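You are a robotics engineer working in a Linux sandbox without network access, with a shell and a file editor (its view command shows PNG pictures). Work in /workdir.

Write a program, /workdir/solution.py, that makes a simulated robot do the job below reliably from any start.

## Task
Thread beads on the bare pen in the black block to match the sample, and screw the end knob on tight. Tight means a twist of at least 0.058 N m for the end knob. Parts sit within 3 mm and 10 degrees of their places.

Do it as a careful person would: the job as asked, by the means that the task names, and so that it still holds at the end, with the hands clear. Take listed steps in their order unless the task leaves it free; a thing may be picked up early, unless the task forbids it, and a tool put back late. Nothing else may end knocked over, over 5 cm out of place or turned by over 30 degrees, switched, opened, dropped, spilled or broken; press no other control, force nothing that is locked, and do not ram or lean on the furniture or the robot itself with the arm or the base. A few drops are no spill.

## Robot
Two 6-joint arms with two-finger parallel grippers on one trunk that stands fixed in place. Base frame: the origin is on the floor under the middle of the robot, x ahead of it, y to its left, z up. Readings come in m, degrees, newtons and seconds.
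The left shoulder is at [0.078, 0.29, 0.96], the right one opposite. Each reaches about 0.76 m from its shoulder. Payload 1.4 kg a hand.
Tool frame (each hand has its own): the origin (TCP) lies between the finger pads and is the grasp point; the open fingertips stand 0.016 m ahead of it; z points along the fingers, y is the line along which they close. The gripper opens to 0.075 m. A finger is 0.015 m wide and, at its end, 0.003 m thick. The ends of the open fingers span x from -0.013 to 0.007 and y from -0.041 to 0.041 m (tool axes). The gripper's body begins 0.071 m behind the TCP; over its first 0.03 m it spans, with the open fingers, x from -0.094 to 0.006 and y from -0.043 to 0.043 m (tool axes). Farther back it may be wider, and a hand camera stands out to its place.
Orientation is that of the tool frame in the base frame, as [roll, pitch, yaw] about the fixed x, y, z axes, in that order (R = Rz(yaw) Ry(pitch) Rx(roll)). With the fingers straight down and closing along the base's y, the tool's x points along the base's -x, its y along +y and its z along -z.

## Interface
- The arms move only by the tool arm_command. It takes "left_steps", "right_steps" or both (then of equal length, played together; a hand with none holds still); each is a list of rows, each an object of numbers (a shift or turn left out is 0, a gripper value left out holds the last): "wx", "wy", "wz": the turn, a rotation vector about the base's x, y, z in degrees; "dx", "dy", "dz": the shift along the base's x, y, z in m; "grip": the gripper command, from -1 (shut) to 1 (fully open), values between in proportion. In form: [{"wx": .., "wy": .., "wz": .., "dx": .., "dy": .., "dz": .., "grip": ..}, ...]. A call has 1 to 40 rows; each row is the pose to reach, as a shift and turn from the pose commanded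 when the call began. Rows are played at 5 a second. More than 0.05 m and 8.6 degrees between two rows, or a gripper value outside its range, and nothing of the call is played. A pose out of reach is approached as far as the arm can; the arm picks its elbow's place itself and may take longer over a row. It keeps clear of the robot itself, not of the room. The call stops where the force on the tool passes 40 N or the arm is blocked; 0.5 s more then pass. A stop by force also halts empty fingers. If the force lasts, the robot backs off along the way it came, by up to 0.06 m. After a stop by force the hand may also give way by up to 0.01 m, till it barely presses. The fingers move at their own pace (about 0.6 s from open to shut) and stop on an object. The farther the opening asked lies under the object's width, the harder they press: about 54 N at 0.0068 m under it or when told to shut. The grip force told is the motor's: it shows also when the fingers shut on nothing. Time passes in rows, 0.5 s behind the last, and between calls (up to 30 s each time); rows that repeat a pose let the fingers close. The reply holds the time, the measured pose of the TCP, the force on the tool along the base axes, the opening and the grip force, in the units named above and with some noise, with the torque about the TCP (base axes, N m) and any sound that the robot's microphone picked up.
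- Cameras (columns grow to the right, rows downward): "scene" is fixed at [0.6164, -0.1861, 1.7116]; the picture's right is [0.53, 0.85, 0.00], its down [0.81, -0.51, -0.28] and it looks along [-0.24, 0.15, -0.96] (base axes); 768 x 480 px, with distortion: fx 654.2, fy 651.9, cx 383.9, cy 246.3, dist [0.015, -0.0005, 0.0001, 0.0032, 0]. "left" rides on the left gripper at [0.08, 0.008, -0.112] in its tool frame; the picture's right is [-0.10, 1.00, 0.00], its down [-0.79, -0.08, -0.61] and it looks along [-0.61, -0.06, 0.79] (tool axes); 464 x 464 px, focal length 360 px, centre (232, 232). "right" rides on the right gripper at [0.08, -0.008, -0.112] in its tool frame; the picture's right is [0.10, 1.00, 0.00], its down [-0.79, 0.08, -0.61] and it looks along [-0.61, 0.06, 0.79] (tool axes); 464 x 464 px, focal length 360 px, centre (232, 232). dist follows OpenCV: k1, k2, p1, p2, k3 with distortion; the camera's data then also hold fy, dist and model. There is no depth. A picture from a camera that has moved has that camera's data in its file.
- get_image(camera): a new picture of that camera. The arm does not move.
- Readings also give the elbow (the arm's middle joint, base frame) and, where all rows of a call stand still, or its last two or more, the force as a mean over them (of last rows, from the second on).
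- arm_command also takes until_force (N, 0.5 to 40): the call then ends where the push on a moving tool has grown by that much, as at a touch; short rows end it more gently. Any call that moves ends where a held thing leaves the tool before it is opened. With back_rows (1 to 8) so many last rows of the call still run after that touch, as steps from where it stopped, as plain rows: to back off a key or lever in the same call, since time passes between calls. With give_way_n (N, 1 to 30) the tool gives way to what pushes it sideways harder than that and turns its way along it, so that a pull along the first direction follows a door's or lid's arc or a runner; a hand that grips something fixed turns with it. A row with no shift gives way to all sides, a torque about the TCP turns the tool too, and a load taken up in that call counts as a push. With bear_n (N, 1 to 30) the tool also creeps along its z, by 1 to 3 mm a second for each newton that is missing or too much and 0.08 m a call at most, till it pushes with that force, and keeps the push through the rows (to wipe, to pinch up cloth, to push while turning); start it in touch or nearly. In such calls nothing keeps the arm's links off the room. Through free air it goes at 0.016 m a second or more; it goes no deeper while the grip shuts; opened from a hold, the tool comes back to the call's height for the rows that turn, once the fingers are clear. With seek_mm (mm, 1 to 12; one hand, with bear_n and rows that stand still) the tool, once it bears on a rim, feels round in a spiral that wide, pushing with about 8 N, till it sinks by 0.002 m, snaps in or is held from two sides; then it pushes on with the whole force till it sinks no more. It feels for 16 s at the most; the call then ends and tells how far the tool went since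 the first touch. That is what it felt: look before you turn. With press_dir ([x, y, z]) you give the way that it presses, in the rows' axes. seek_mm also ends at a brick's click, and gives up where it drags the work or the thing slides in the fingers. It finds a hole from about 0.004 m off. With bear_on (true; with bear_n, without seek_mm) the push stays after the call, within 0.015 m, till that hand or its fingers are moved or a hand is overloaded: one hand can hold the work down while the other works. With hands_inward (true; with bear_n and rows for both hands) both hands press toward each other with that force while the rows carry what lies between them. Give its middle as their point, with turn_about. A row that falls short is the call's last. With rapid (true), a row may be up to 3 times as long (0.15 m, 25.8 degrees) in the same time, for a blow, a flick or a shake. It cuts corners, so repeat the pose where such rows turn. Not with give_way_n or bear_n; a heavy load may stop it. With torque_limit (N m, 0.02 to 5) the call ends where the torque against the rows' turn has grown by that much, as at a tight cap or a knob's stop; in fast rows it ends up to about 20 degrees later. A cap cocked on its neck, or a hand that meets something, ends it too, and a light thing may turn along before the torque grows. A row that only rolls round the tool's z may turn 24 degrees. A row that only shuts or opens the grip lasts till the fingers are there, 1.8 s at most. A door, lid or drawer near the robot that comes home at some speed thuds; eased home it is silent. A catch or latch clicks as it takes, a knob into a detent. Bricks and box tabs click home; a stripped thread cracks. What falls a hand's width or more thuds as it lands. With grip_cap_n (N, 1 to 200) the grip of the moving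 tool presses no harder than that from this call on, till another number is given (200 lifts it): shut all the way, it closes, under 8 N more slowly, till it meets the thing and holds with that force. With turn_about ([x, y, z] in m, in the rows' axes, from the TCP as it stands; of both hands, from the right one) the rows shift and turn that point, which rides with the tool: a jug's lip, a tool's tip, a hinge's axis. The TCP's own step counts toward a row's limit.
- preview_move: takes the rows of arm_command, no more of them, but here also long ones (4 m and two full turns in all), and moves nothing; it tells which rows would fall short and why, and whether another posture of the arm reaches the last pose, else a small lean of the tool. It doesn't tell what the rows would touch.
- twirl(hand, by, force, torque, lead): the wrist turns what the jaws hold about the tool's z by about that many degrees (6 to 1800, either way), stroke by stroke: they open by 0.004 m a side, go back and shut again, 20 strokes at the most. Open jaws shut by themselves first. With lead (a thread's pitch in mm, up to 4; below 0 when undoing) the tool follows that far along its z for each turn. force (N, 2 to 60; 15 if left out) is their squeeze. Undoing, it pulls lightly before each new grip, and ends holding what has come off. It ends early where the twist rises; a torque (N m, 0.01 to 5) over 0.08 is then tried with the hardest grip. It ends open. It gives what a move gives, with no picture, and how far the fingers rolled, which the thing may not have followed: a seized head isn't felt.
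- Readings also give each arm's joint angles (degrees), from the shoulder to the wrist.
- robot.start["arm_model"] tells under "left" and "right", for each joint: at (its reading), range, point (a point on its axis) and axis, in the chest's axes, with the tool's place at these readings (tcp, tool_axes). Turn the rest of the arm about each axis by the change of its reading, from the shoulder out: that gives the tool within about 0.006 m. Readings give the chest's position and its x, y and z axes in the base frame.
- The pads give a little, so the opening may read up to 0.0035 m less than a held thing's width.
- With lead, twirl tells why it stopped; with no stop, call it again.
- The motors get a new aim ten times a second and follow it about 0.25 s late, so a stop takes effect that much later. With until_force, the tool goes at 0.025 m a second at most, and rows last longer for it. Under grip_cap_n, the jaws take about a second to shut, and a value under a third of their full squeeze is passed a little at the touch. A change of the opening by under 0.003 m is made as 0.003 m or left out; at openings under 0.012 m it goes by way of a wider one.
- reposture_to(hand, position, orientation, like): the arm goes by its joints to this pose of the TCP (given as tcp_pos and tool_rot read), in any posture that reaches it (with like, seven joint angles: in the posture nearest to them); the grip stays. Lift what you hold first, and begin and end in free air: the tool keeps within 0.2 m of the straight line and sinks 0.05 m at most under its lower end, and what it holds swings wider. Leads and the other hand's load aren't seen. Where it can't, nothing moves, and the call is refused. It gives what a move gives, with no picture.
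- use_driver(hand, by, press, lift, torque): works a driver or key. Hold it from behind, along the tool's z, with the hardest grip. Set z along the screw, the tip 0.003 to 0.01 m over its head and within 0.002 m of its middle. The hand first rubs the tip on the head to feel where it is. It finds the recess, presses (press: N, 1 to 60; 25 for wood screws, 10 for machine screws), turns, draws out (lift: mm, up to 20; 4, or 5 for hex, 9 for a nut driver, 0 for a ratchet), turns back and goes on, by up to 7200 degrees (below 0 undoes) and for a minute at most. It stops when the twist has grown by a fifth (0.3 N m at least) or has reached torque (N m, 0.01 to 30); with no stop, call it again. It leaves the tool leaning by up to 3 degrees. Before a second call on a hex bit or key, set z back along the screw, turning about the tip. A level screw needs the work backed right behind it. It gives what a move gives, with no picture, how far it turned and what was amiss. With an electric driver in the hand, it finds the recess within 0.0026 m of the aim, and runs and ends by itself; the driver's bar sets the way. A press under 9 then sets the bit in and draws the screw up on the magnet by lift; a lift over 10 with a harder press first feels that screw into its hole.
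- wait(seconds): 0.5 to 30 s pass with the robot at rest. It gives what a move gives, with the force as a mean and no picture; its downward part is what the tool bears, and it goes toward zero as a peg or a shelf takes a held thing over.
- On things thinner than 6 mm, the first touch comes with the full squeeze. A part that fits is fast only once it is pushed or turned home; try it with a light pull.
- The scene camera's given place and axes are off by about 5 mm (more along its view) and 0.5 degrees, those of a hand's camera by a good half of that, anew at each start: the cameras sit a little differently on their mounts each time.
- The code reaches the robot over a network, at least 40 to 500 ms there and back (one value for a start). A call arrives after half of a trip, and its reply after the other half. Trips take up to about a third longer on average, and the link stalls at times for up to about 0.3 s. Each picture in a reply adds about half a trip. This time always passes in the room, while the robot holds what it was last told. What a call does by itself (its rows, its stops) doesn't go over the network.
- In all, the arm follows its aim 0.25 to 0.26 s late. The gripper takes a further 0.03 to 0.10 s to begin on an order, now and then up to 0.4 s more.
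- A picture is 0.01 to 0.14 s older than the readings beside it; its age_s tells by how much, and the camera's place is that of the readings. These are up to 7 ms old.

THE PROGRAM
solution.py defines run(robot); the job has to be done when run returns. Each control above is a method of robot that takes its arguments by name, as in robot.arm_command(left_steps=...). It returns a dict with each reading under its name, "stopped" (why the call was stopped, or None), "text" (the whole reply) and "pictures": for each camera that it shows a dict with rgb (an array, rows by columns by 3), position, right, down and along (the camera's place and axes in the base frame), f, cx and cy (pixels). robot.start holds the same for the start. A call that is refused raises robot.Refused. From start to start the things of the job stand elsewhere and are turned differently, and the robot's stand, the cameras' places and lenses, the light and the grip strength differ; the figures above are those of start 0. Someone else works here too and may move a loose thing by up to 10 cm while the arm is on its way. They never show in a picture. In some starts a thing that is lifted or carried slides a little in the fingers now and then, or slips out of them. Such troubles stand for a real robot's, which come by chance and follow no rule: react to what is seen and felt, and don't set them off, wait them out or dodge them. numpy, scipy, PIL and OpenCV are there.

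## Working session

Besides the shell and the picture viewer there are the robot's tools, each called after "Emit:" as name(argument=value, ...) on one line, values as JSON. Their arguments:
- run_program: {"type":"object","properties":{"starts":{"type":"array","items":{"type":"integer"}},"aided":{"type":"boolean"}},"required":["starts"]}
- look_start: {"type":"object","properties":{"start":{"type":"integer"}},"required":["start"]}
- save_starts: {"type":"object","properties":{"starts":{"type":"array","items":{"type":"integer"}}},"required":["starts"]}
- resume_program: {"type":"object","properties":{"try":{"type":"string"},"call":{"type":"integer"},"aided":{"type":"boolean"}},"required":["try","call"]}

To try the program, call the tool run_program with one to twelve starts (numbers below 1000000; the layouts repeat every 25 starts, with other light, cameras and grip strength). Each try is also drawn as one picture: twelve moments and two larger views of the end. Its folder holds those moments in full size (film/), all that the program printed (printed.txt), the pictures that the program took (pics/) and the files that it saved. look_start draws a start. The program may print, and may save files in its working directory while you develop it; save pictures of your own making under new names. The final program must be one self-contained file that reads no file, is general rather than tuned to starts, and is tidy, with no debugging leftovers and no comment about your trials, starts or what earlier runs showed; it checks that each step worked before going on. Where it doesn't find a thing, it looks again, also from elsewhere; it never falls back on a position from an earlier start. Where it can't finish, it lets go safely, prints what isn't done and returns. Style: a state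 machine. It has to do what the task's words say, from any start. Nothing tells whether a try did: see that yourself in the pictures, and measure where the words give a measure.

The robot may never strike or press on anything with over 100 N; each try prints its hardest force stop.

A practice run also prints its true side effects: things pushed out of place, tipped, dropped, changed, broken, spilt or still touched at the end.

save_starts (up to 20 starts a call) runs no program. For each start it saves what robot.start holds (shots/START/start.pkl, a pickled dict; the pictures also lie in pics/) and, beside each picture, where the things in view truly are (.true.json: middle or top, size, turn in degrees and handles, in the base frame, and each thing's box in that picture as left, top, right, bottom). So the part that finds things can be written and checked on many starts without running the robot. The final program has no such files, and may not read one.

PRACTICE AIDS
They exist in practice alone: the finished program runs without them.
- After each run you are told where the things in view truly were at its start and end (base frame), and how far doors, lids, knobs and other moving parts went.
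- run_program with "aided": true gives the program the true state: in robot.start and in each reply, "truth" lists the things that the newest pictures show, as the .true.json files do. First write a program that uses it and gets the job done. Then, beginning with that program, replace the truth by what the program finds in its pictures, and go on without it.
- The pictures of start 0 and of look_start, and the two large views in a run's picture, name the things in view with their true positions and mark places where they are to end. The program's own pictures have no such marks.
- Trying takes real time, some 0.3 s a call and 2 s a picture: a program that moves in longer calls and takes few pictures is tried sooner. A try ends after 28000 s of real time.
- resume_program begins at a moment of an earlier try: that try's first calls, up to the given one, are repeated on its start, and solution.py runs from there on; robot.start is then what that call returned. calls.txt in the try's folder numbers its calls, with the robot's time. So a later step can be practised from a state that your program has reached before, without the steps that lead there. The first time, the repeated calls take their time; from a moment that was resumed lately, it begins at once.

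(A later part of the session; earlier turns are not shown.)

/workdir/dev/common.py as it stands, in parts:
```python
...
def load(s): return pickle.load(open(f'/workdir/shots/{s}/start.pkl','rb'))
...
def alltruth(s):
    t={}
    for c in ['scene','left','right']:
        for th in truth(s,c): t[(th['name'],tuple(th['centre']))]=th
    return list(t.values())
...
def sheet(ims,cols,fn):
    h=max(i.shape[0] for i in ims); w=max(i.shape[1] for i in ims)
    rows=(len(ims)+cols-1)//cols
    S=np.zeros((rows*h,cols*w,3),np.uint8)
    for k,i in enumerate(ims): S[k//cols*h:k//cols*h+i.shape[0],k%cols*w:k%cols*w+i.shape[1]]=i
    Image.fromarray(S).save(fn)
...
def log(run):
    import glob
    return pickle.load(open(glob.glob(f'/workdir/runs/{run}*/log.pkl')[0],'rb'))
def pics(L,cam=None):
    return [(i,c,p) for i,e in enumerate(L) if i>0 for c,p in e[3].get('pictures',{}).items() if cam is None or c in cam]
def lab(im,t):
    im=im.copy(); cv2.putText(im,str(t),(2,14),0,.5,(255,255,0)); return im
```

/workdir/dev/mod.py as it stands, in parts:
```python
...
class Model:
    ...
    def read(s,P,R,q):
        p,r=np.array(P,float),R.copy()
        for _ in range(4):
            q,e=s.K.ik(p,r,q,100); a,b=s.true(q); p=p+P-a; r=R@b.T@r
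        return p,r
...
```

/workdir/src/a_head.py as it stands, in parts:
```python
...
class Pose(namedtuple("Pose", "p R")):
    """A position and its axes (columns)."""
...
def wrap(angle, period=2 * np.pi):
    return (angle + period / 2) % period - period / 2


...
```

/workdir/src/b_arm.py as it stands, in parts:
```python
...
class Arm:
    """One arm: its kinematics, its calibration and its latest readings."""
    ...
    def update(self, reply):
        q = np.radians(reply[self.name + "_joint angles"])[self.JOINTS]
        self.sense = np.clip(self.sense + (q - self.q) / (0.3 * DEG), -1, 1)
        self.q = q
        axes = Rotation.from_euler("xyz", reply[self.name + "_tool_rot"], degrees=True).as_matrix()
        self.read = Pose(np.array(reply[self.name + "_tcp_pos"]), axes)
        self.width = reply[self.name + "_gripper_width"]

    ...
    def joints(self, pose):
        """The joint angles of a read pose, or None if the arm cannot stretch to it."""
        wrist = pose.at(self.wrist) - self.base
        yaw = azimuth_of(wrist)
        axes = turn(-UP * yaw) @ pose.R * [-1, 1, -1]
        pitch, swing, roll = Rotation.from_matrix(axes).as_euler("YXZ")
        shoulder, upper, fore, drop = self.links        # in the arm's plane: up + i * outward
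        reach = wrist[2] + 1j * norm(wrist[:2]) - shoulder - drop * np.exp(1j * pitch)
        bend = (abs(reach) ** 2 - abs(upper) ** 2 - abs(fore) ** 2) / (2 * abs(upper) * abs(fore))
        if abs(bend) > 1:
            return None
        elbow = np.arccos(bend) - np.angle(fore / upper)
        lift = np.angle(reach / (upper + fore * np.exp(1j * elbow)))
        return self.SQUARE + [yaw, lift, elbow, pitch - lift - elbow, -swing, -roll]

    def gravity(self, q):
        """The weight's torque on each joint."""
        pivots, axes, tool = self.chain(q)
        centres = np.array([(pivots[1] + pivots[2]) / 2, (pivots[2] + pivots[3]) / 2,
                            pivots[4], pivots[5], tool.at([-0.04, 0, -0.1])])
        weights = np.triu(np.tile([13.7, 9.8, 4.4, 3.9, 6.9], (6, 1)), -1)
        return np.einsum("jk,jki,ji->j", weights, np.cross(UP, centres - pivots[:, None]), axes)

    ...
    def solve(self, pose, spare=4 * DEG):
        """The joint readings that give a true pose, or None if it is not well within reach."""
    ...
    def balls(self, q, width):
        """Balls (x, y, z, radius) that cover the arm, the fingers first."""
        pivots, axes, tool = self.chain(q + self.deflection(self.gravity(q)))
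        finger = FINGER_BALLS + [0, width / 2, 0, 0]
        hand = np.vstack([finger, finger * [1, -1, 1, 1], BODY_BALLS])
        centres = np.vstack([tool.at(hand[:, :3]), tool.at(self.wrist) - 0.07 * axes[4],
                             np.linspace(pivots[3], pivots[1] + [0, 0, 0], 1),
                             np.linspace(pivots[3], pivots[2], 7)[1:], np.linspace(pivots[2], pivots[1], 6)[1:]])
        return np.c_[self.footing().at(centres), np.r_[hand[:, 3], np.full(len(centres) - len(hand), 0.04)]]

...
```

```bash
cd /workdir; cat dev/an9.py; cat dev/an3.py; cat dev/an6.py; cat dev/lay.py; python - <<'E'
import sys; sys.path.insert(0,'dev')
from common import *
s=load(0)
print(s.keys())
for h in ('left','right'):
    m=s['arm_model'][h]
    for k,v in m.items(): print(h,k,v)
for t in alltruth(0): print({k:v for k,v in t.items() if k!='box'})
E
```

```text
import sys,os; sys.path.insert(0,'dev')
from common import *; from lib import *
np.set_printoptions(linewidth=220,suppress=True,precision=2)
D=pickle.load(open('dev/cal.pkl','rb'))
def skew(v): return np.array([[0,-v[2],v[1]],[v[2],0,-v[0]],[-v[1],v[0],0]])
for (s,h),(O,T,m) in D.items():
    K=Kin(m); X0=np.array([t['centre'] for t in T]); L=log('007_start%d'%s)
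    qs=[];prev=None;sg=np.zeros(6)
    for e in L:
        if e[1]=='get_image':
            if h in e[3]['pictures']: qs.append(sg.copy())
        else:
            q=np.radians(np.array(e[3][h+'_joint angles'])[IDX])
            if prev is not None and e[1]=='arm_command' and h+'_steps' in e[2]: sg=np.clip(sg+np.degrees(q-prev)/0.3,-1,1)
            prev=q
    for o,sg in zip(O,qs): o['s']=sg
    O=[o for o in O if len(o['O'])>=3]
    for o in O:
        p=o['p']; o['C']=np.c_[p['right'],p['down'],p['along']]; o['k']=[k for k,_ in o['O']]; o['uv']=np.array([u for _,u in o['O']])
        q=o['q']; ax=K.fk(q,True)[2][3:].T
        pts=[];R=np.eye(3);t=np.zeros(3)
        for i in range(6):
            pts.append(R@K.p[i]+t); Ri=ex(K.a[i]*(q[i]-K.q0[i])); t=R@(K.p[i]-Ri@K.p[i])+t; R=R@Ri
        ms=[(1,(pts[1]+pts[2])/2,1.4),(2,(pts[2]+pts[3])/2,1.0),(3,pts[4],0.45),(4,pts[5],0.4),(5,o['P']+o['R']@[-0.04,0,-0.1],0.7)]
        o['g']=np.array([sum(np.cross(c-pts[i],[0,0,-9.8*mm])@ax[i] for j,c,mm in ms if j>=i) for i in range(6)])
        c=p['position']; TW=np.array([np.r_[np.cross(ax[i],c-pts[i]),ax[i]] for i in range(6)]).T*np.pi/180
        bt=np.r_[np.eye(3),np.zeros((3,3))]*1e-3; br=np.r_[-skew(c-K.p[0]),np.eye(3)]*np.pi/180
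        tt=np.r_[o['R'],np.zeros((3,3))]*1e-3; tr=np.r_[np.zeros((3,3)),o['R']]*np.pi/180
        mo=sum(np.cross(cc-K.p[0],[0,0,-9.8*mm]) for j,cc,mm in ms)
        o['TW']=TW; o['B']=np.c_[TW,tt,tr,TW*o['g'],bt,br,TW*o['s'],br@mo]
    sig=np.r_[[3]*6,[6]*3,[.4]*3,[0,.3,.3,1,2,2],[15]*3,[1]*3,[.5]*6,0.3]
    for mode in ('full','nobaserot'):
      if mode=='nobaserot': sig[21:24]=0
      x=np.zeros(31); X=X0.copy()
      for it in range(8):
        n=31+X0.size; H=np.diag(np.r_[1/(sig+1e-6)**2,[1/.4**2]*X0.size]); g=-H@np.r_[x,(X-X0).ravel()*1e3]; RR=[]
        for o in O:
            dq=x[:6]+x[12:18]*o['g']+x[24:30]*o['s']
            P,R=K.fk(o['q']+np.radians(dq)); P0,R0=K.fk(o['q']); P=o['P']+P-P0; R=R@R0.T@o['R']
            pos=P+R@(o['R'].T@(o['p']['position']-o['P'])+x[6:9]*1e-3); C=R@ex(np.radians(x[9:12]))@o['R'].T@o['C']
            Bm=ex(np.radians(x[21:24])+o['B'][3:,30]*x[30]); pos=K.p[0]+Bm@(pos-K.p[0])+x[18:21]*1e-3; C=Bm@C
            for k,uv in zip(o['k'],o['uv']):
                Y=(X[k]-pos)@C; r=uv-(Y[:2]/Y[2]*360.5+232); Jy=360.5/Y[2]*np.array([[1,0,-Y[0]/Y[2]],[0,1,-Y[1]/Y[2]]])@C.T
                J=np.zeros((2,n)); J[:,:31]=Jy@np.c_[-np.eye(3),skew(X[k]-pos)]@o['B']; J[:,31+3*k:34+3*k]=Jy*1e-3
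                w=1/.4**2/max(1,np.linalg.norm(r)/0.8)**(1 if it<4 else 2); H+=w*J.T@J; g+=w*J.T@r; RR.append(r)
        d=np.linalg.solve(H,g); x+=d[:31]; X+=d[31:].reshape(-1,3)*1e-3
      print(s,h,'mad %.2f'%(1.48*np.median(np.abs(RR))),'q',x[:6],'t',x[6:12],'\n      s',x[13:18],'b',x[18:24],'play',x[24:30],'bs',x[30:])
      if mode=='full':
        OUT=globals().setdefault('OUT',{}); OUT[s,h]=x.copy()
pickle.dump(OUT,open('dev/calx.pkl','wb'))
import sys,os; sys.path.insert(0,'dev')
from common import *; from lib import *
from scipy.optimize import least_squares
np.set_printoptions(linewidth=200,suppress=True,precision=2)
COL=dict(blue=(-.23,.78,.3),gold=(.37,-.7,.3),pink=(.82,.47,.35),purple=(.58,.89,.45),teal=(-.84,.13,.45),yellow=(.38,-1.16,.4))
def chroma(im,t=None):
    f=cv2.GaussianBlur(im.astype(np.float32),(0,0),0.6)+1
    if t is None:
        hsv=cv2.cvtColor(im,cv2.COLOR_RGB2HSV)
        m=(hsv[...,0]>35)&(hsv[...,0]<85)&(hsv[...,1]>30)&(hsv[...,2]>60); t=np.median(f[m],0)
    a=np.log(f/t); return a[...,0]-a[...,1],a[...,2]-a[...,1],a.mean(2)
def obs(L,h,T):
    out=[]
    for e in L:
        if e[1]!='get_image' or h not in e[3]['pictures']: continue
        p=e[3]['pictures'][h]; a,b,l=chroma(p['rgb']); O=[]
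        for k,t in enumerate(T):
            n=t['name'].split()[0]
            X=np.array(t['centre']); z=(X-p['position'])@p['along']
            if z<0.05: continue
            uv=proj(p,X)[0]; r=360*t['size'][0]/2/z
            if n in COL: m=np.hypot(a-COL[n][0],b-COL[n][1])<COL[n][2]
            elif n=='white': m=(np.hypot(a-.19,b-.1)<.09)&(l>-0.3)
            else: continue
            m&=l>-1.5
            N,lb,st,ce=cv2.connectedComponentsWithStats(m.astype(np.uint8)); best=None
            for i in range(1,N):
                if np.hypot(*(ce[i]-uv))<40 and st[i,4]>0.4*np.pi*r*r and st[i,4]<2*np.pi*r*r and st[i,0]>0 and st[i,1]>0 and st[i,0]+st[i,2]<464 and st[i,1]+st[i,3]<464:
                    ys,xs=np.nonzero(lb==i); hull=cv2.convexHull(np.c_[xs,ys]); M=cv2.moments(hull); c=np.array([M['m10'],M['m01']])/M['m00']
                    ring=cv2.dilate((lb==i).astype(np.uint8),np.ones((7,7)))&(lb!=i)
                    if ((l<-0.55)&(np.hypot(a-.15,b-.15)<.12))[ring>0].mean()>0.12: continue
                    if best is None or np.hypot(*(c-uv))<np.hypot(*(best-uv)): best=c
            if best is not None: O.append((k,best+0.5))
        r=e[5]; out.append(dict(p=p,O=O,q=np.radians(np.array(r[h+'_joint angles'])[IDX]),P=np.array(r[h+'_tcp_pos']),R=rot(r[h+'_tool_rot']),cmd=e[4][h],F=r[h+'_contact_force']))
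    return out
if __name__=='__main__':
  D={}
  for s in (13,10,6):
    L=log('007_start%d'%s); T=L[0][3]['truth']
    for h in('left','right'):
        D[s,h]=(obs(L,h,T),T,L[0][3]['arm_model'][h]); print(s,h,[len(o['O']) for o in D[s,h][0]])
        for o in D[s,h][0]: o['p']={k:v for k,v in o['p'].items() if k!='rgb'}
  pickle.dump(D,open('dev/cal.pkl','wb'))
import sys,os; sys.path.insert(0,'dev')
from common import *; from lib import *
np.set_printoptions(linewidth=200,suppress=True,precision=2)
def tip(im,u,v):
    g=im[...,1].astype(np.float32); Z=4; r=22
    c=cv2.warpAffine(g,np.array([[Z,0,Z*(r-u)],[0,Z,Z*(r-v)]],float),(2*r*Z,2*r*Z),flags=cv2.INTER_LINEAR)
    lo,hi=np.percentile(c,5),np.percentile(c,70)
    n,lb,st,_=cv2.connectedComponentsWithStats((c<(lo+hi)/2).astype(np.uint8))
    k=np.bincount(lb[-1])[1:].argmax()+1
    ys,xs=np.nonzero(lb==k); top=ys.min()
    if top<4 or st[k,4]>0.35*c.size: return None
    s=ys<top+3*Z
    return np.array([xs[s].mean()/Z+u-r,top/Z+v-r])+0.5
for h in('left','right'):
  A=[];M=[]
  for s in sorted(map(int,os.listdir('shots'))):
    d=load(s); p=d['pictures'][h]; P=np.array(d[h+'_tcp_pos']); R=rot(d[h+'_tool_rot'])
    cp=R.T@(p['position']-P); C=R.T@np.c_[p['right'],p['down'],p['along']]; M.append(np.r_[cp*1e3,np.degrees(rv(C))])
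    t=[tip(p['rgb'],u,v) for u,v in ([(135,194),(329,180)] if h=='left' else [(135,180),(329,194)])]
    if t[0] is None or t[1] is None: continue
    D=[C@np.r_[(a-232)/360.5,1] for a in t]; 
    S=np.linalg.lstsq(np.c_[-D[0],D[1]],[0,0.078,0],rcond=None)[0]
    A.append(np.r_[t[0],t[1],1e3*(cp+(S[0]*D[0]+S[1]*D[1])/2)])
  A=np.array(A); print(h,len(A),np.median(A,0),1.48*np.median(np.abs(A-np.median(A,0)),0),A.mean(0)); print(np.mean(M,0),np.std(M,0)); print(ex(np.radians(np.mean(M,0)[3:])).round(5).tolist())
import sys; sys.path.insert(0,'dev')
from common import *
import os
for s in list(range(25))+[25,26,27,28,33,35,36,37,42,45,48,62,67,70,1012,1017,1020]:
    T=alltruth(s); N={}
    for t in T: N.setdefault(t['name'].split()[0]+('b' if t['name'].startswith('pen') else ''),[]).append(t)
    pen=(N.get('bare') or N.get('penb') or [None])[0]
    if pen is None: print(s,'no pen'); continue
    c=np.array(pen['centre'][:2]); yaw=(N.get('pin') or [pen])[0]['yaw']+90
    a=np.radians(yaw); R=np.array([[np.cos(a),-np.sin(a)],[np.sin(a),np.cos(a)]])
    d=lambda p:'%2.0f/%2.0f'%(100*np.hypot(p[0]-.06,p[1]-.3),100*np.hypot(p[0]-.06,p[1]+.3))
    rel=lambda p:'(%3.0f,%3.0f)'%tuple(100*R.T@(np.array(p[:2])-c))
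    out='%4d y%3.0f pen%s %s'%(s,yaw,np.round(c,2),d(c))
    out+=' S'+(rel(N['sample'][0]['centre']) if 'sample' in N else '?')
    for k in('gold','purple','white','pink','teal','end'):
        for t in N.get(k,[]): out+=' '+k[:2]+rel(t['centre'])+('*' if t['foot_top_z'][0]>0.745 else '')
    far=max([min(np.hypot(t['centre'][0]-.06,t['centre'][1]-.3),np.hypot(t['centre'][0]-.06,t['centre'][1]+.3)) for k in('gold','purple','white','pink','teal','end') for t in N.get(k,[])])
    print(out.replace(' ,',',').replace('( ','(').replace('( ','(').replace(', ',',').replace(', ',','),'far %.2f'%far)
dict_keys(['stopped', 'text', 'clock', 'left_tcp_pos', 'left_tool_rot', 'left_contact_force', 'left_ft_torque', 'left_gripper_width', 'left_grasp_force', 'left_joint angles', 'left_elbow', 'right_tcp_pos', 'right_tool_rot', 'right_contact_force', 'right_ft_torque', 'right_gripper_width', 'right_grasp_force', 'right_joint angles', 'right_elbow', 'chest position', 'chest axes', 'pictures', 'arm_model'])
left at [28.38, 11.25, 0.0, 86.97, 81.56, 90.44, 28.29]
left range [[-148.0, 173.0], [-88.0, 118.0], [0.0, 0.0], [2.0, 175.0], [-88.0, 88.0], [2.0, 178.0], [-118.0, 118.0]]
left point [[0.06, 0.3, -0.0409], [0.0776, 0.2905, 0.0], [0.0776, 0.2905, 0.0], [0.1229, 0.266, 0.2589], [0.3438, 0.1467, 0.2833], [0.3788, 0.1278, 0.2094], [0.3443, 0.1467, 0.174]]
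left axis [[0.0, 0.0, -1.0], [0.4753, 0.8798, 0.0], [0.0, 0.0, 0.0], [0.4753, 0.8798, 0.0], [0.4753, 0.8798, 0.0], [0.8798, -0.4753, 0.0038], [-0.0069, -0.0049, 1.0]]
left slides [False, False, False, False, False, False, False]
left tcp [0.3012, 0.1474, 0.0427]
left tool_axes [[-1.0, 0.0014, -0.0069], [0.0014, 1.0, 0.0049], [0.0069, 0.0049, -1.0]]
right at [40.54, 9.69, 0.0, 88.95, 81.16, 90.36, 40.29]
right range [[-148.0, 173.0], [-88.0, 118.0], [0.0, 0.0], [2.0, 175.0], [-88.0, 88.0], [2.0, 178.0], [-118.0, 118.0]]
right point [[0.06, -0.3, -0.0409], [0.0752, -0.287, 0.0], [0.0752, -0.287, 0.0], [0.109, -0.2581, 0.2602], [0.2999, -0.0948, 0.2827], [0.3301, -0.069, 0.2089], [0.3003, -0.0947, 0.1734]]
right axis [[0.0, 0.0, 1.0], [-0.65, 0.7599, 0.0], [0.0, 0.0, 0.0], [-0.65, 0.7599, 0.0], [-0.65, 0.7599, 0.0], [-0.7599, -0.65, -0.0034], [0.0067, -0.0026, -1.0]]
right slides [False, False, False, False, False, False, False]
right tcp [0.2572, -0.0953, 0.0421]
right tool_axes [[-1.0, -0.0044, -0.0067], [-0.0044, 1.0, -0.0026], [0.0067, -0.0026, -1.0]]
{'name': 'gold spacer bead', 'centre': [0.407, 0.001, 0.744], 'size': [0.014, 0.014, 0.008], 'yaw': -122.0, 'tilt': 0, 'foot_top_z': [0.74, 0.748]}
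{'name': 'purple round bead', 'centre': [0.354, 0.098, 0.747], 'size': [0.017, 0.017, 0.014], 'yaw': -84.0, 'tilt': 0, 'foot_top_z': [0.74, 0.754]}
{'name': 'white faceted bead', 'centre': [0.394, 0.229, 0.745], 'size': [0.018, 0.018, 0.01], 'yaw': 21.0, 'tilt': 0, 'foot_top_z': [0.74, 0.75]}
{'name': 'pink melon bead', 'centre': [0.329, -0.196, 0.748], 'size': [0.022, 0.022, 0.017], 'yaw': -31.0, 'tilt': 0, 'foot_top_z': [0.74, 0.757]}
{'name': 'teal round bead', 'centre': [0.395, 0.051, 0.747], 'size': [0.017, 0.017, 0.014], 'yaw': 113.0, 'tilt': 0, 'foot_top_z': [0.74, 0.754]}
{'name': 'gold spacer bead', 'centre': [0.665, 0.108, 0.744], 'size': [0.014, 0.014, 0.008], 'yaw': -4.0, 'tilt': 0, 'foot_top_z': [0.74, 0.748]}
{'name': 'end knob', 'centre': [0.351, -0.078, 0.748], 'size': [0.014, 0.014, 0.015], 'yaw': -58.0, 'tilt': 0, 'foot_top_z': [0.74, 0.755]}
{'name': 'sample stand', 'centre': [0.487, 0.229, 0.823], 'size': [0.07, 0.07, 0.167], 'yaw': -76.0, 'tilt': 0, 'foot_top_z': [0.74, 0.907]}
{'name': 'pin board', 'centre': [0.479, 0.14, 0.747], 'size': [0.04, 0.2, 0.015], 'yaw': -90.0, 'tilt': 0, 'foot_top_z': [0.74, 0.755]}
{'name': 'bare pen', 'centre': [0.511, 0.01, 0.822], 'size': [0.013, 0.013, 0.152], 'yaw': -90.0, 'tilt': 0, 'foot_top_z': [0.746, 0.898]}
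{'name': 'pin board', 'centre': [0.479, -0.12, 0.747], 'size': [0.04, 0.2, 0.015], 'yaw': -90.0, 'tilt': 0, 'foot_top_z': [0.74, 0.755]}
{'name': 'pen block', 'centre': [0.511, 0.01, 0.764], 'size': [0.07, 0.07, 0.048], 'yaw': -90.0, 'tilt': 0, 'foot_top_z': [0.74, 0.788]}
{'name': 'blue faceted bead', 'centre': [0.505, -0.12, 0.755], 'size': [0.018, 0.018, 0.01], 'yaw': -90.0, 'tilt': 0, 'foot_top_z': [0.75, 0.76]}
{'name': 'yellow round bead', 'centre': [0.557, 0.14, 0.757], 'size': [0.017, 0.017, 0.014], 'yaw': -90.0, 'tilt': 0, 'foot_top_z': [0.75, 0.764]}
{'name': 'sliding lid', 'centre': [0.466, 0.412, 0.749], 'size': [0.188, 0.126, 0.019], 'yaw': 0.0, 'tilt': 0, 'foot_top_z': [0.74, 0.759]}
```

View /workdir/start0/pics/000_scene.png

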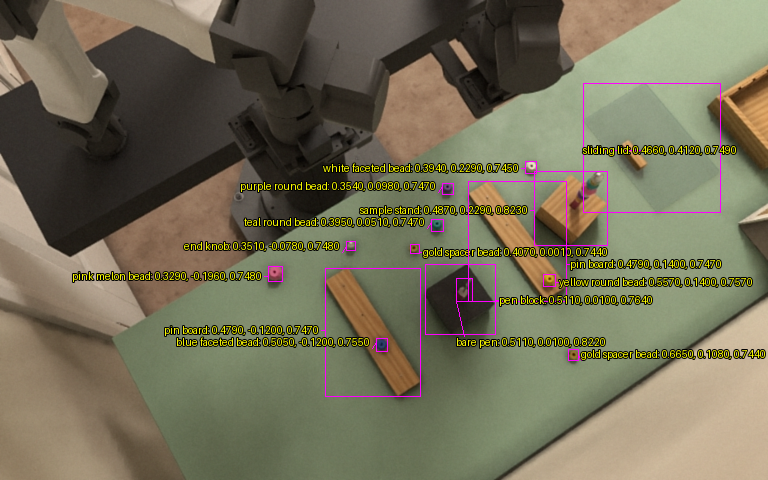

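```bash
cd /workdir; python - <<'E'
import sys; sys.path.insert(0,'dev')
from common import *
L=log('019'); P=pics(L); print(len(P),[(i,c,L[i][0]) for i,c,p in P])
sheet([lab(p['rgb'],'%d %s'%(i,c)) for i,c,p in P if c!='scene'][:12],4,'dev/a.png')
L=log('007_start10'); P=pics(L); print(len(P))
sheet([lab(p['rgb'],'%d %s'%(i,c)) for i,c,p in P if c!='scene'][::2][:12],4,'dev/b.png')
E
python dev/lay.py | head -25
```

```text
10 [(4, 'right', 'part'), (8, 'right', 'part'), (12, 'right', 'part'), (16, 'right', 'part'), (20, 'right', 'part'), (24, 'right', 'part'), (28, 'left', 'hand'), (30, 'left', 'hand'), (33, 'left', 'hand'), (38, 'left', 'sample')]
90
   0 y  0 pen[0.51 0.01] 54/55 S(-2,22) go(-10,-1) go(15,10) pu(-16,9) wh(-12,22) pi(-18,-21) te(-12,4) en(-16,-9) far 0.63
   1 y  0 pen[ 0.51 -0.04] 56/52 S(12,22) go(-16,7) go(-10,-19) pu(-17,-9) wh(-13,-2) pi(9,1) te(-6,6) en(17,0) far 0.67
   2 y  0 pen[ 0.46 -0.04] 53/48 S(10,23) go(-19,4) go(14,-6) pu(-18,10) wh(-12,-8) pi(-17,-18) te(-9,-3) en(-3,8) far 0.58
   3 y 45 pen[0.53 0.12] 50/63 S(12,20) go(-14,-22) go(-14,-8) pu(6,5) wh(-18,-5) pi(-10,3) te(-15,2) en(-7,-6) far 0.55
   4 y  0 pen[0.46 0.06] 47/54 S(15,17) go(-10,-26) go(-6,8) pu(-17,5) wh(-18,-2) pi(-8,1) te(-4,24) en(10,-10) far 0.56
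   5 y  0 pen[0.46 0.06] 47/54 S(-5,26) go(-15,20) go(-8,-4) pu(-12,0) wh(10,-8) pi(-22,-10) te(6,-6) en(2,-20) far 0.57
   6 y  0 pen[0.51 0.06] 51/58 S(1,22) go(-8,5) go(3,-8) pu(-17,7) wh(-15,1) pi(-10,-20) te(-20,-17) en(-16,-7) far 0.56
   7 y  0 pen[ 0.51 -0.04] 56/52 S(8,24) go(14,1) go(-11,8) pu(-7,-2) wh(-14,21) pi(3,-22) te(-16,-1) en(-19,-8) far 0.65
   8 y-45 pen[ 0.44 -0.28] 70/38 S? go(-9,-6) go(-20,16) pu(-4,-7) wh(-15,-10) pi(-17,2) te(-7,-27) en(-18,-3) far 0.44
   9 y  0 pen[0.56 0.06] 56/62 S(-4,26) go(-1,-24) go(-6,-0) pu(-11,7) wh(-17,-20) pi(10,-2) te(-19,8) en(-10,2) far 0.66
  10 y  0 pen[0.56 0.01] 58/59 S(4,24) go(17,-5) go(10,-1) pu(-18,6) wh(-8,3) pi(-9,-3) te(-19,-9) en(-15,-7) far 0.72
  11 y  0 pen[0.56 0.01] 58/59 S? go(12,-7) go(-9,-7) pu(-20,-15) wh(-17,-8) pi(12,5) en(-12,4) far 0.67
  12 y-45 pen[ 0.44 -0.28] 70/38 S? go(-9,-22) go(-9,23) pu(-12,-7) wh(3,-15)* pi(9,-0) te(-6,-7) en(-13,1) far 0.53
  13 y  0 pen[ 0.51 -0.04] 56/52 S(13,16) go(7,3) go(-5,8) pu(-13,-3) wh(-8,1) pi(11,-7) te(-12,6) en(-18,-2) far 0.59
  14 y  0 pen[0.46 0.01] 49/51 S(14,20) go(-5,7) go(-16,-10) pu(-13,2) wh(15,0) pi(-12,-7) te(-9,5) en(0,-8) far 0.62
  15 y-45 pen[ 0.44 -0.28] 70/38 S? go(-7,-23) go(9,-4) pu(8,7) wh(-15,-4) pi(-8,-2) te(-1,-7) en(-12,22) far 0.52
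  16 y-45 pen[ 0.44 -0.28] 70/38 S? go(5,-19) go(-7,24) pu(-18,11) wh(-18,-7) pi(9,4) te(9,-4) en(-12,3) far 0.55
  17 y -3 pen[0.56 0.06] 56/62 S? go(-7,7) go(8,-0) pu(6,8) wh(-11,1) pi(-10,21) te(-3,-16) en(-6,-25) far 0.63
  18 y  0 pen[0.46 0.01] 49/51 S(1,25) go(-21,5) go(-10,-8) pu(-15,26) wh(-14,-3) pi(-8,20) te(-13,1) en(-20,-5) far 0.39
  19 y  0 pen[0.41 0.06] 43/50 S(7,24) go(12,1) go(0,-18) pu(18,5) wh(-10,-6) pi(11,5) te(-2,-7) en(-5,23) far 0.57
  20 y-17 pen[0.46 0.06] 47/54 S(-10,21) go(1,-14)* go(-7,-3) pu(-17,-6) wh(-3,-9) pi(-14,-15) te(-6,-25) en(6,5) far 0.52
  21 y  0 pen[ 0.41 -0.04] 49/44 S(13,23) go(-12,2) go(-16,-18) pu(-15,-5) wh(9,-2) pi(-8,2) te(-2,-7) en(-12,-1) far 0.50
  22 y  0 pen[0.46 0.01] 49/51 S(7,23) go(-14,-6) go(-14,-1) pu(-13,-22) wh(17,-3) pi(-1,7) te(15,-21) en(-19,-20) far 0.63
  23 y  0 pen[0.56 0.11] 54/65 S? go(-9,5) go(2,-7) pu(-1,10) wh(-13,-20) pi(-13,1) te(-6,24) en(14,-15) far 0.70
  24 y-45 pen[ 0.44 -0.28] 70/38 S? go(-19,8) go(-14,3) pu(-4,-7) wh(10,-14) pi(-20,-10) te(-18,-2) en(-9,3) far 0.38
```

View /workdir/dev/a.png

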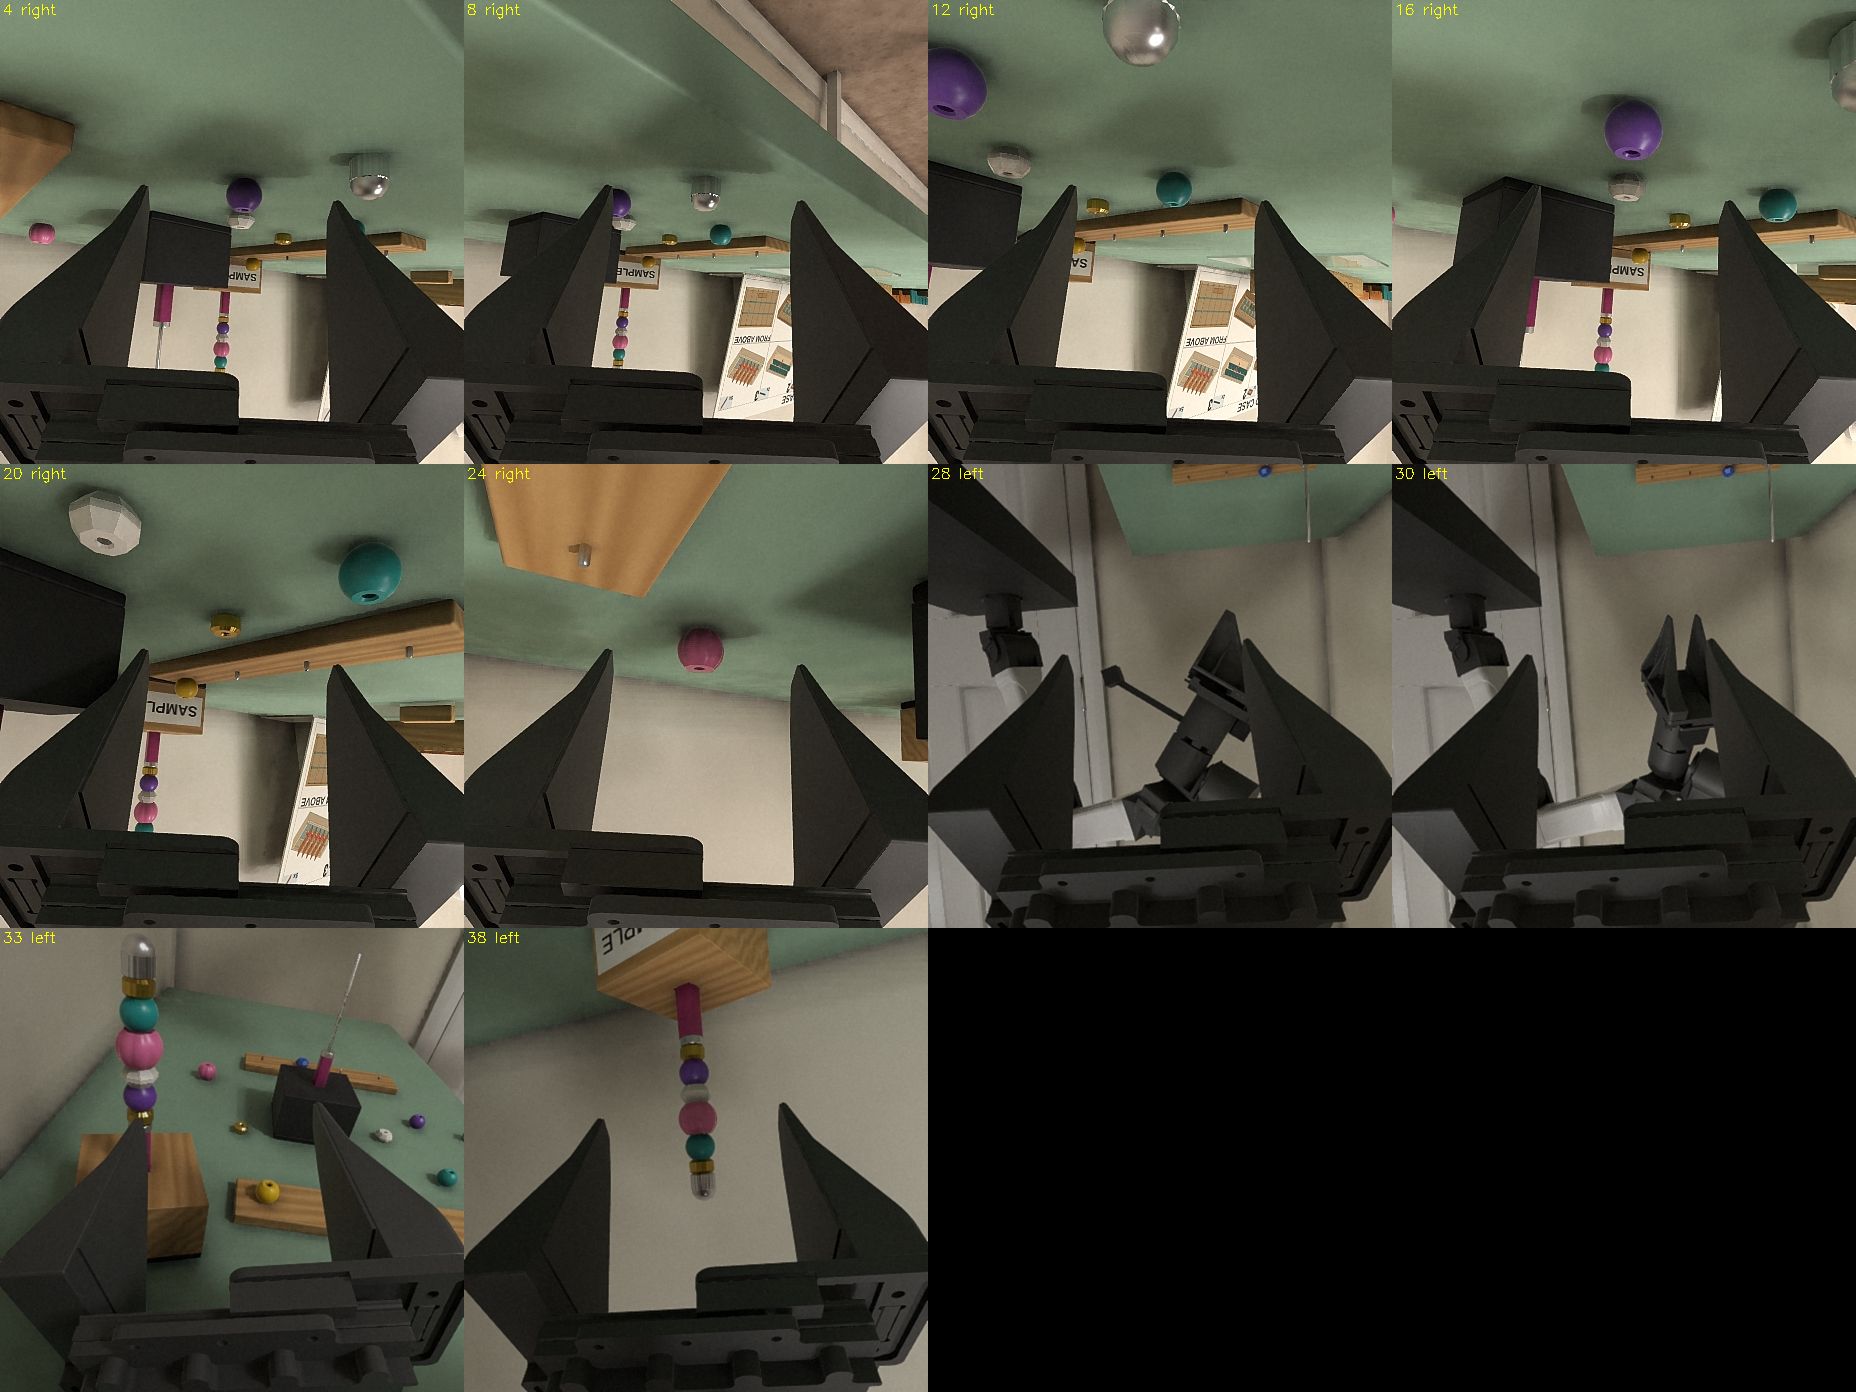

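View /workdir/dev/b.png

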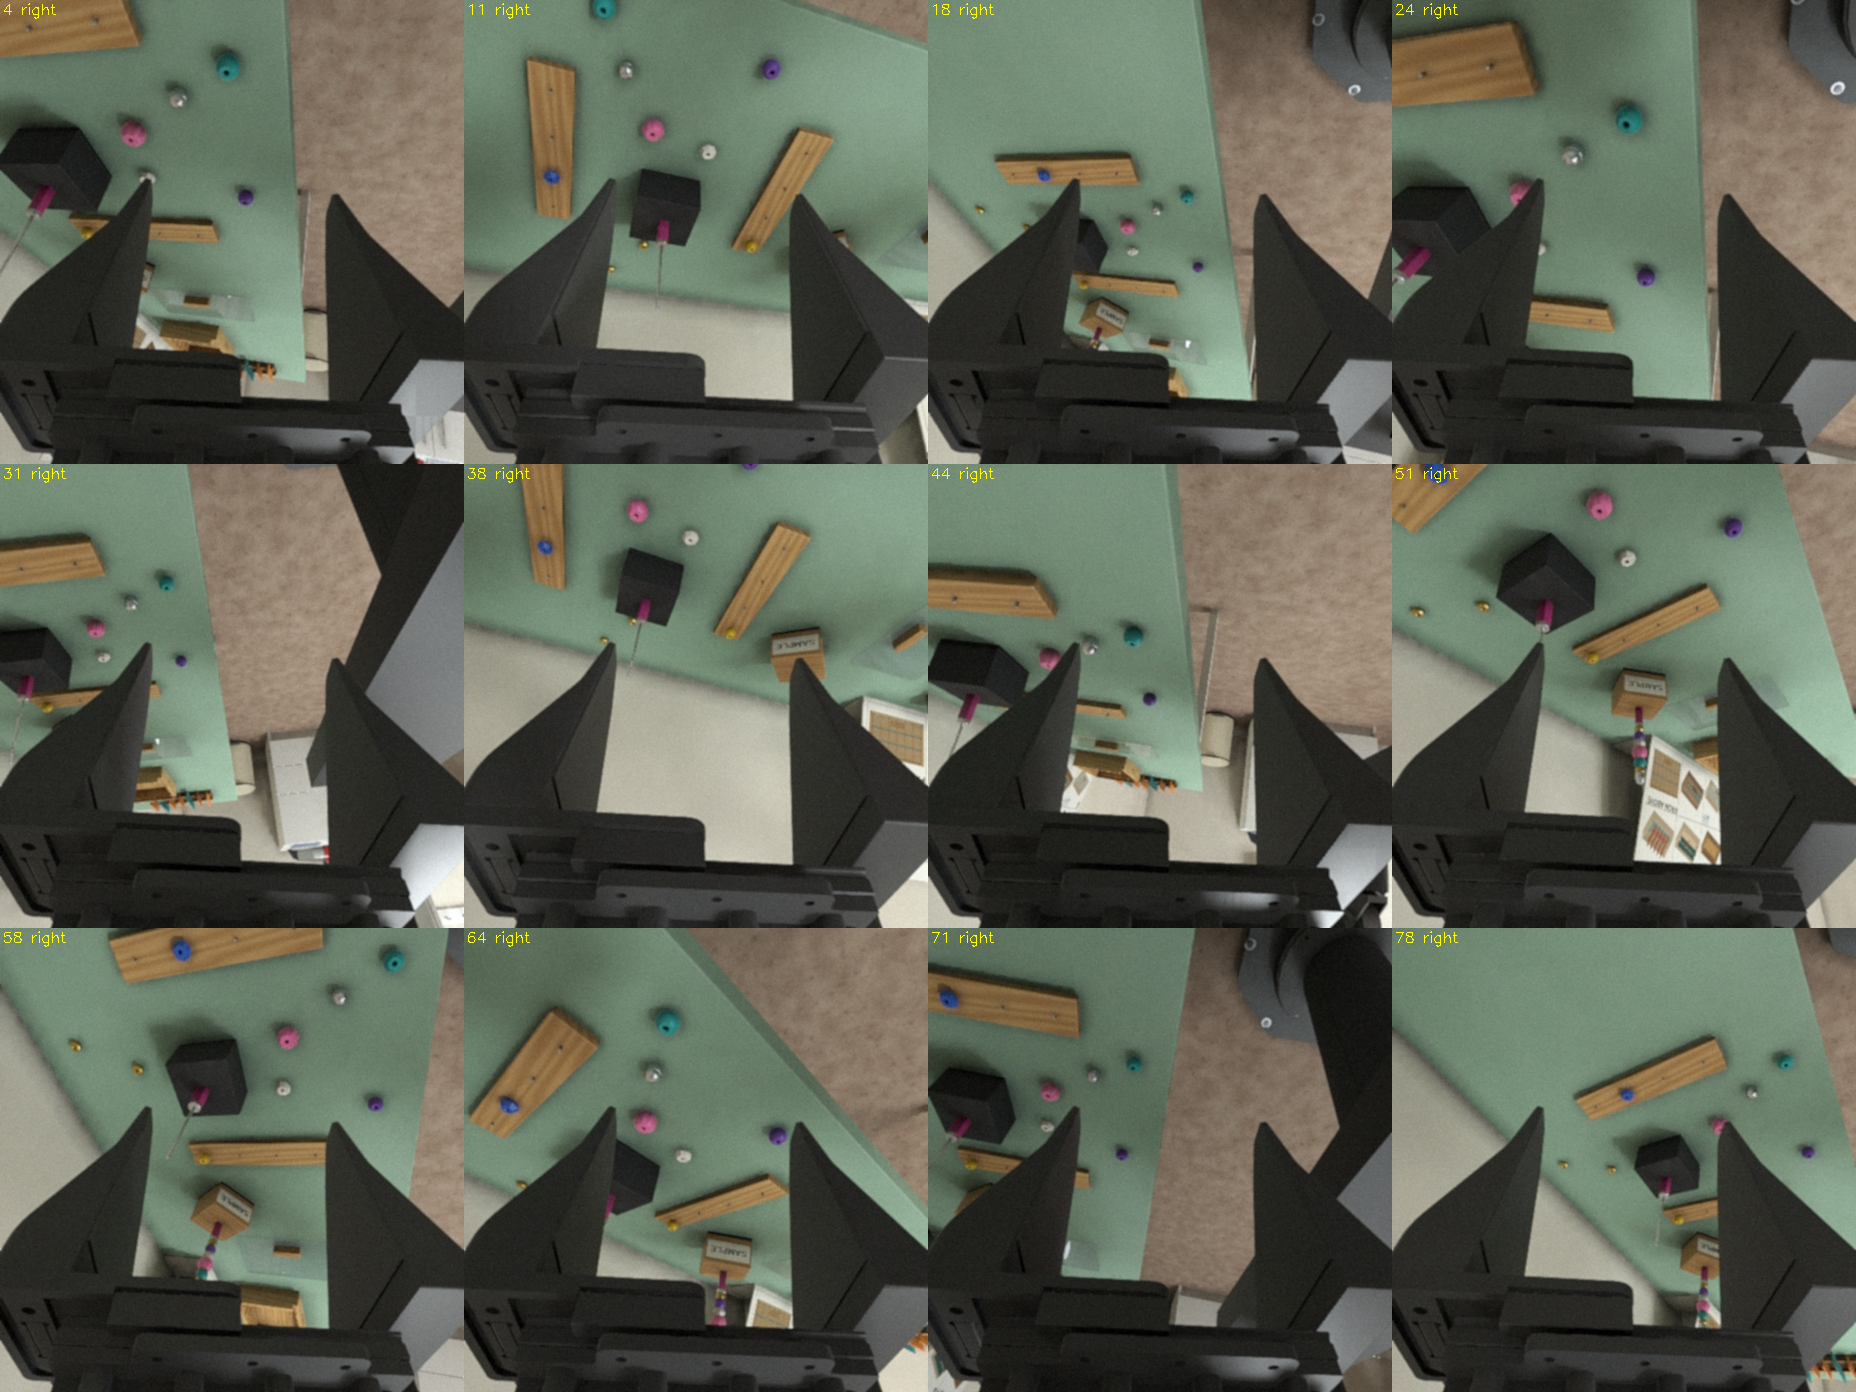

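```bash
cd /workdir; python - <<'E'
import re
s=open('src/b_arm.py').read()
s=s.replace("""        return self.SQUARE + [yaw, lift, elbow, pitch - lift - elbow, -swing, -roll]
""","""        side = self.inward
        return self.SQUARE + wrap(np.array([side * yaw, lift, elbow, pitch - lift - elbow, -side * swing, -side * roll]))
""")
s=s.replace("""                             np.linspace(pivots[3], pivots[1] + [0, 0, 0], 1),
                             np.linspace(pivots[3], pivots[2], 7)[1:], np.linspace""","""                             np.linspace(pivots[3], pivots[2], 7), np.linspace""")
open('src/b_arm.py','w').write(s)
E
cat src/a_head.py src/b_arm.py > dev/t.py; cat >> dev/t.py <<'E'
import sys,time; sys.path.insert(0,'dev')
from common import *
np.set_printoptions(precision=3,suppress=True,linewidth=200)
for s in (0,13):
  for h in('left','right'):
    A=Arm(h,load(s)); print(np.degrees(A.joints(A.read)-A.q))
for s in (13,10,6):
  L=log('007_start%d'%s)
  for h in ('left','right'):
    A=Arm(h,L[0][3]); R=[]
    for e in L[1:]:
        if e[1]=='arm_command' and h+'_steps' in e[2] and not e[3]['stopped']:
            A.update(e[3]); a=A.joints(Pose(*e[4][h])); q=A.joints(A.read)
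            if a is not None: R.append(np.r_[np.degrees(a-q),A.gravity(q),A.sense])
    R=np.array(R); out=[]
    for j in range(6):
        M=np.c_[R[:,6+j],R[:,12+j],np.ones(len(R))]; x=np.linalg.solve(M.T@M+1e-2*np.eye(3),M.T@R[:,j]); out.append('%5.2f %5.2f %5.2f (%.2f)'%(*x,np.std(R[:,j]-M@x)))
    print(s,h[0],' | '.join(out))
print(R[:,6:12].mean(0),R[:,6:12].std(0))
E
python dev/t.py; ls -la --time-style=full-iso runs/017_start13 | head -20; tail -3 runs/017_start13/calls.txt
```

```text
[-0.038  0.089 -0.101  0.001  0.054 -0.038]
[ 0.07   0.015 -0.082 -0.073 -0.065 -0.031]
[ 0.002  0.016  0.04  -0.009 -0.006  0.001]
[ 0.053  0.07  -0.041  0.002  0.021  0.05 ]
13 l  0.00  0.27 -0.01 (0.10) | -0.00  0.67  0.02 (0.22) |  0.25  0.63 -1.56 (0.45) |  0.09  0.43  0.01 (0.43) | -0.83  0.43  0.01 (0.13) |  0.03  0.32 -0.01 (0.18)
13 r  0.00  0.26  0.04 (0.16) | -0.03  0.68  0.29 (0.24) |  0.03  0.67 -0.34 (0.31) | -0.02  0.39  0.05 (0.22) | -0.63  0.38 -0.00 (0.23) |  0.42  0.36  0.08 (0.20)
10 l  0.00  0.29 -0.02 (0.16) | -0.06  0.61  0.28 (0.47) | -0.64  0.44  3.75 (0.63) |  0.10  0.45 -0.22 (0.41) | -0.94  0.34 -0.03 (0.19) | -0.56  0.46  0.01 (0.20)
10 r  0.00  0.21  0.02 (0.25) | -0.03  0.63  0.29 (0.37) | -0.14  0.59  0.52 (0.53) |  0.02  0.41  0.11 (0.37) | -0.86  0.34  0.01 (0.16) | -0.28  0.46  0.04 (0.29)
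6 l  0.00  0.29 -0.04 (0.23) | -0.02  0.64  0.17 (0.33) | -0.10  0.57  0.47 (0.39) | -0.38  0.38  0.19 (0.30) | -0.79  0.32 -0.00 (0.17) |  0.75  0.51 -0.07 (0.26)
6 r  0.00  0.35 -0.02 (1.04) | -0.01  0.63  0.13 (0.34) | -0.08  0.63  0.32 (0.34) |  0.03  0.55 -0.06 (0.31) | -0.97  0.30  0.17 (0.73) | -1.66  0.37  0.19 (0.47)
[0.    5.733 5.626 0.719 0.043 0.   ] [0.    2.091 0.282 0.236 0.094 0.004]
total 18784
drwxr-xr-x  4 agent agent     4096 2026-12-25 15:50:02.279196796 +0000 .
drwxr-xr-x 20 agent agent     4096 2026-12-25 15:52:39.355202537 +0000 ..
-rw-r--r--  1 agent agent     6753 1970-01-01 00:00:00.000000000 +0000 calls.txt
drwxr-xr-x  2 agent agent     4096 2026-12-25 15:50:02.271196795 +0000 film
-rw-r--r--  1 agent agent   843692 1970-01-01 00:00:00.000000000 +0000 film.png
-rw-r--r--  1 agent agent 18355824 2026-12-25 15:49:51.975196419 +0000 log.pkl
drwxr-xr-x  2 agent agent     4096 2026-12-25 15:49:51.959008708 +0000 pics
-rw-r--r--  1 agent agent     3004 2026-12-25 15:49:51.963196419 +0000 printed.txt
-rw-r--r--  1 agent agent     1271 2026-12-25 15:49:17.755974767 +0000 solution.py
296 445.6 s get_image
297 447.1 s arm_command
298 447.5 s get_image
```

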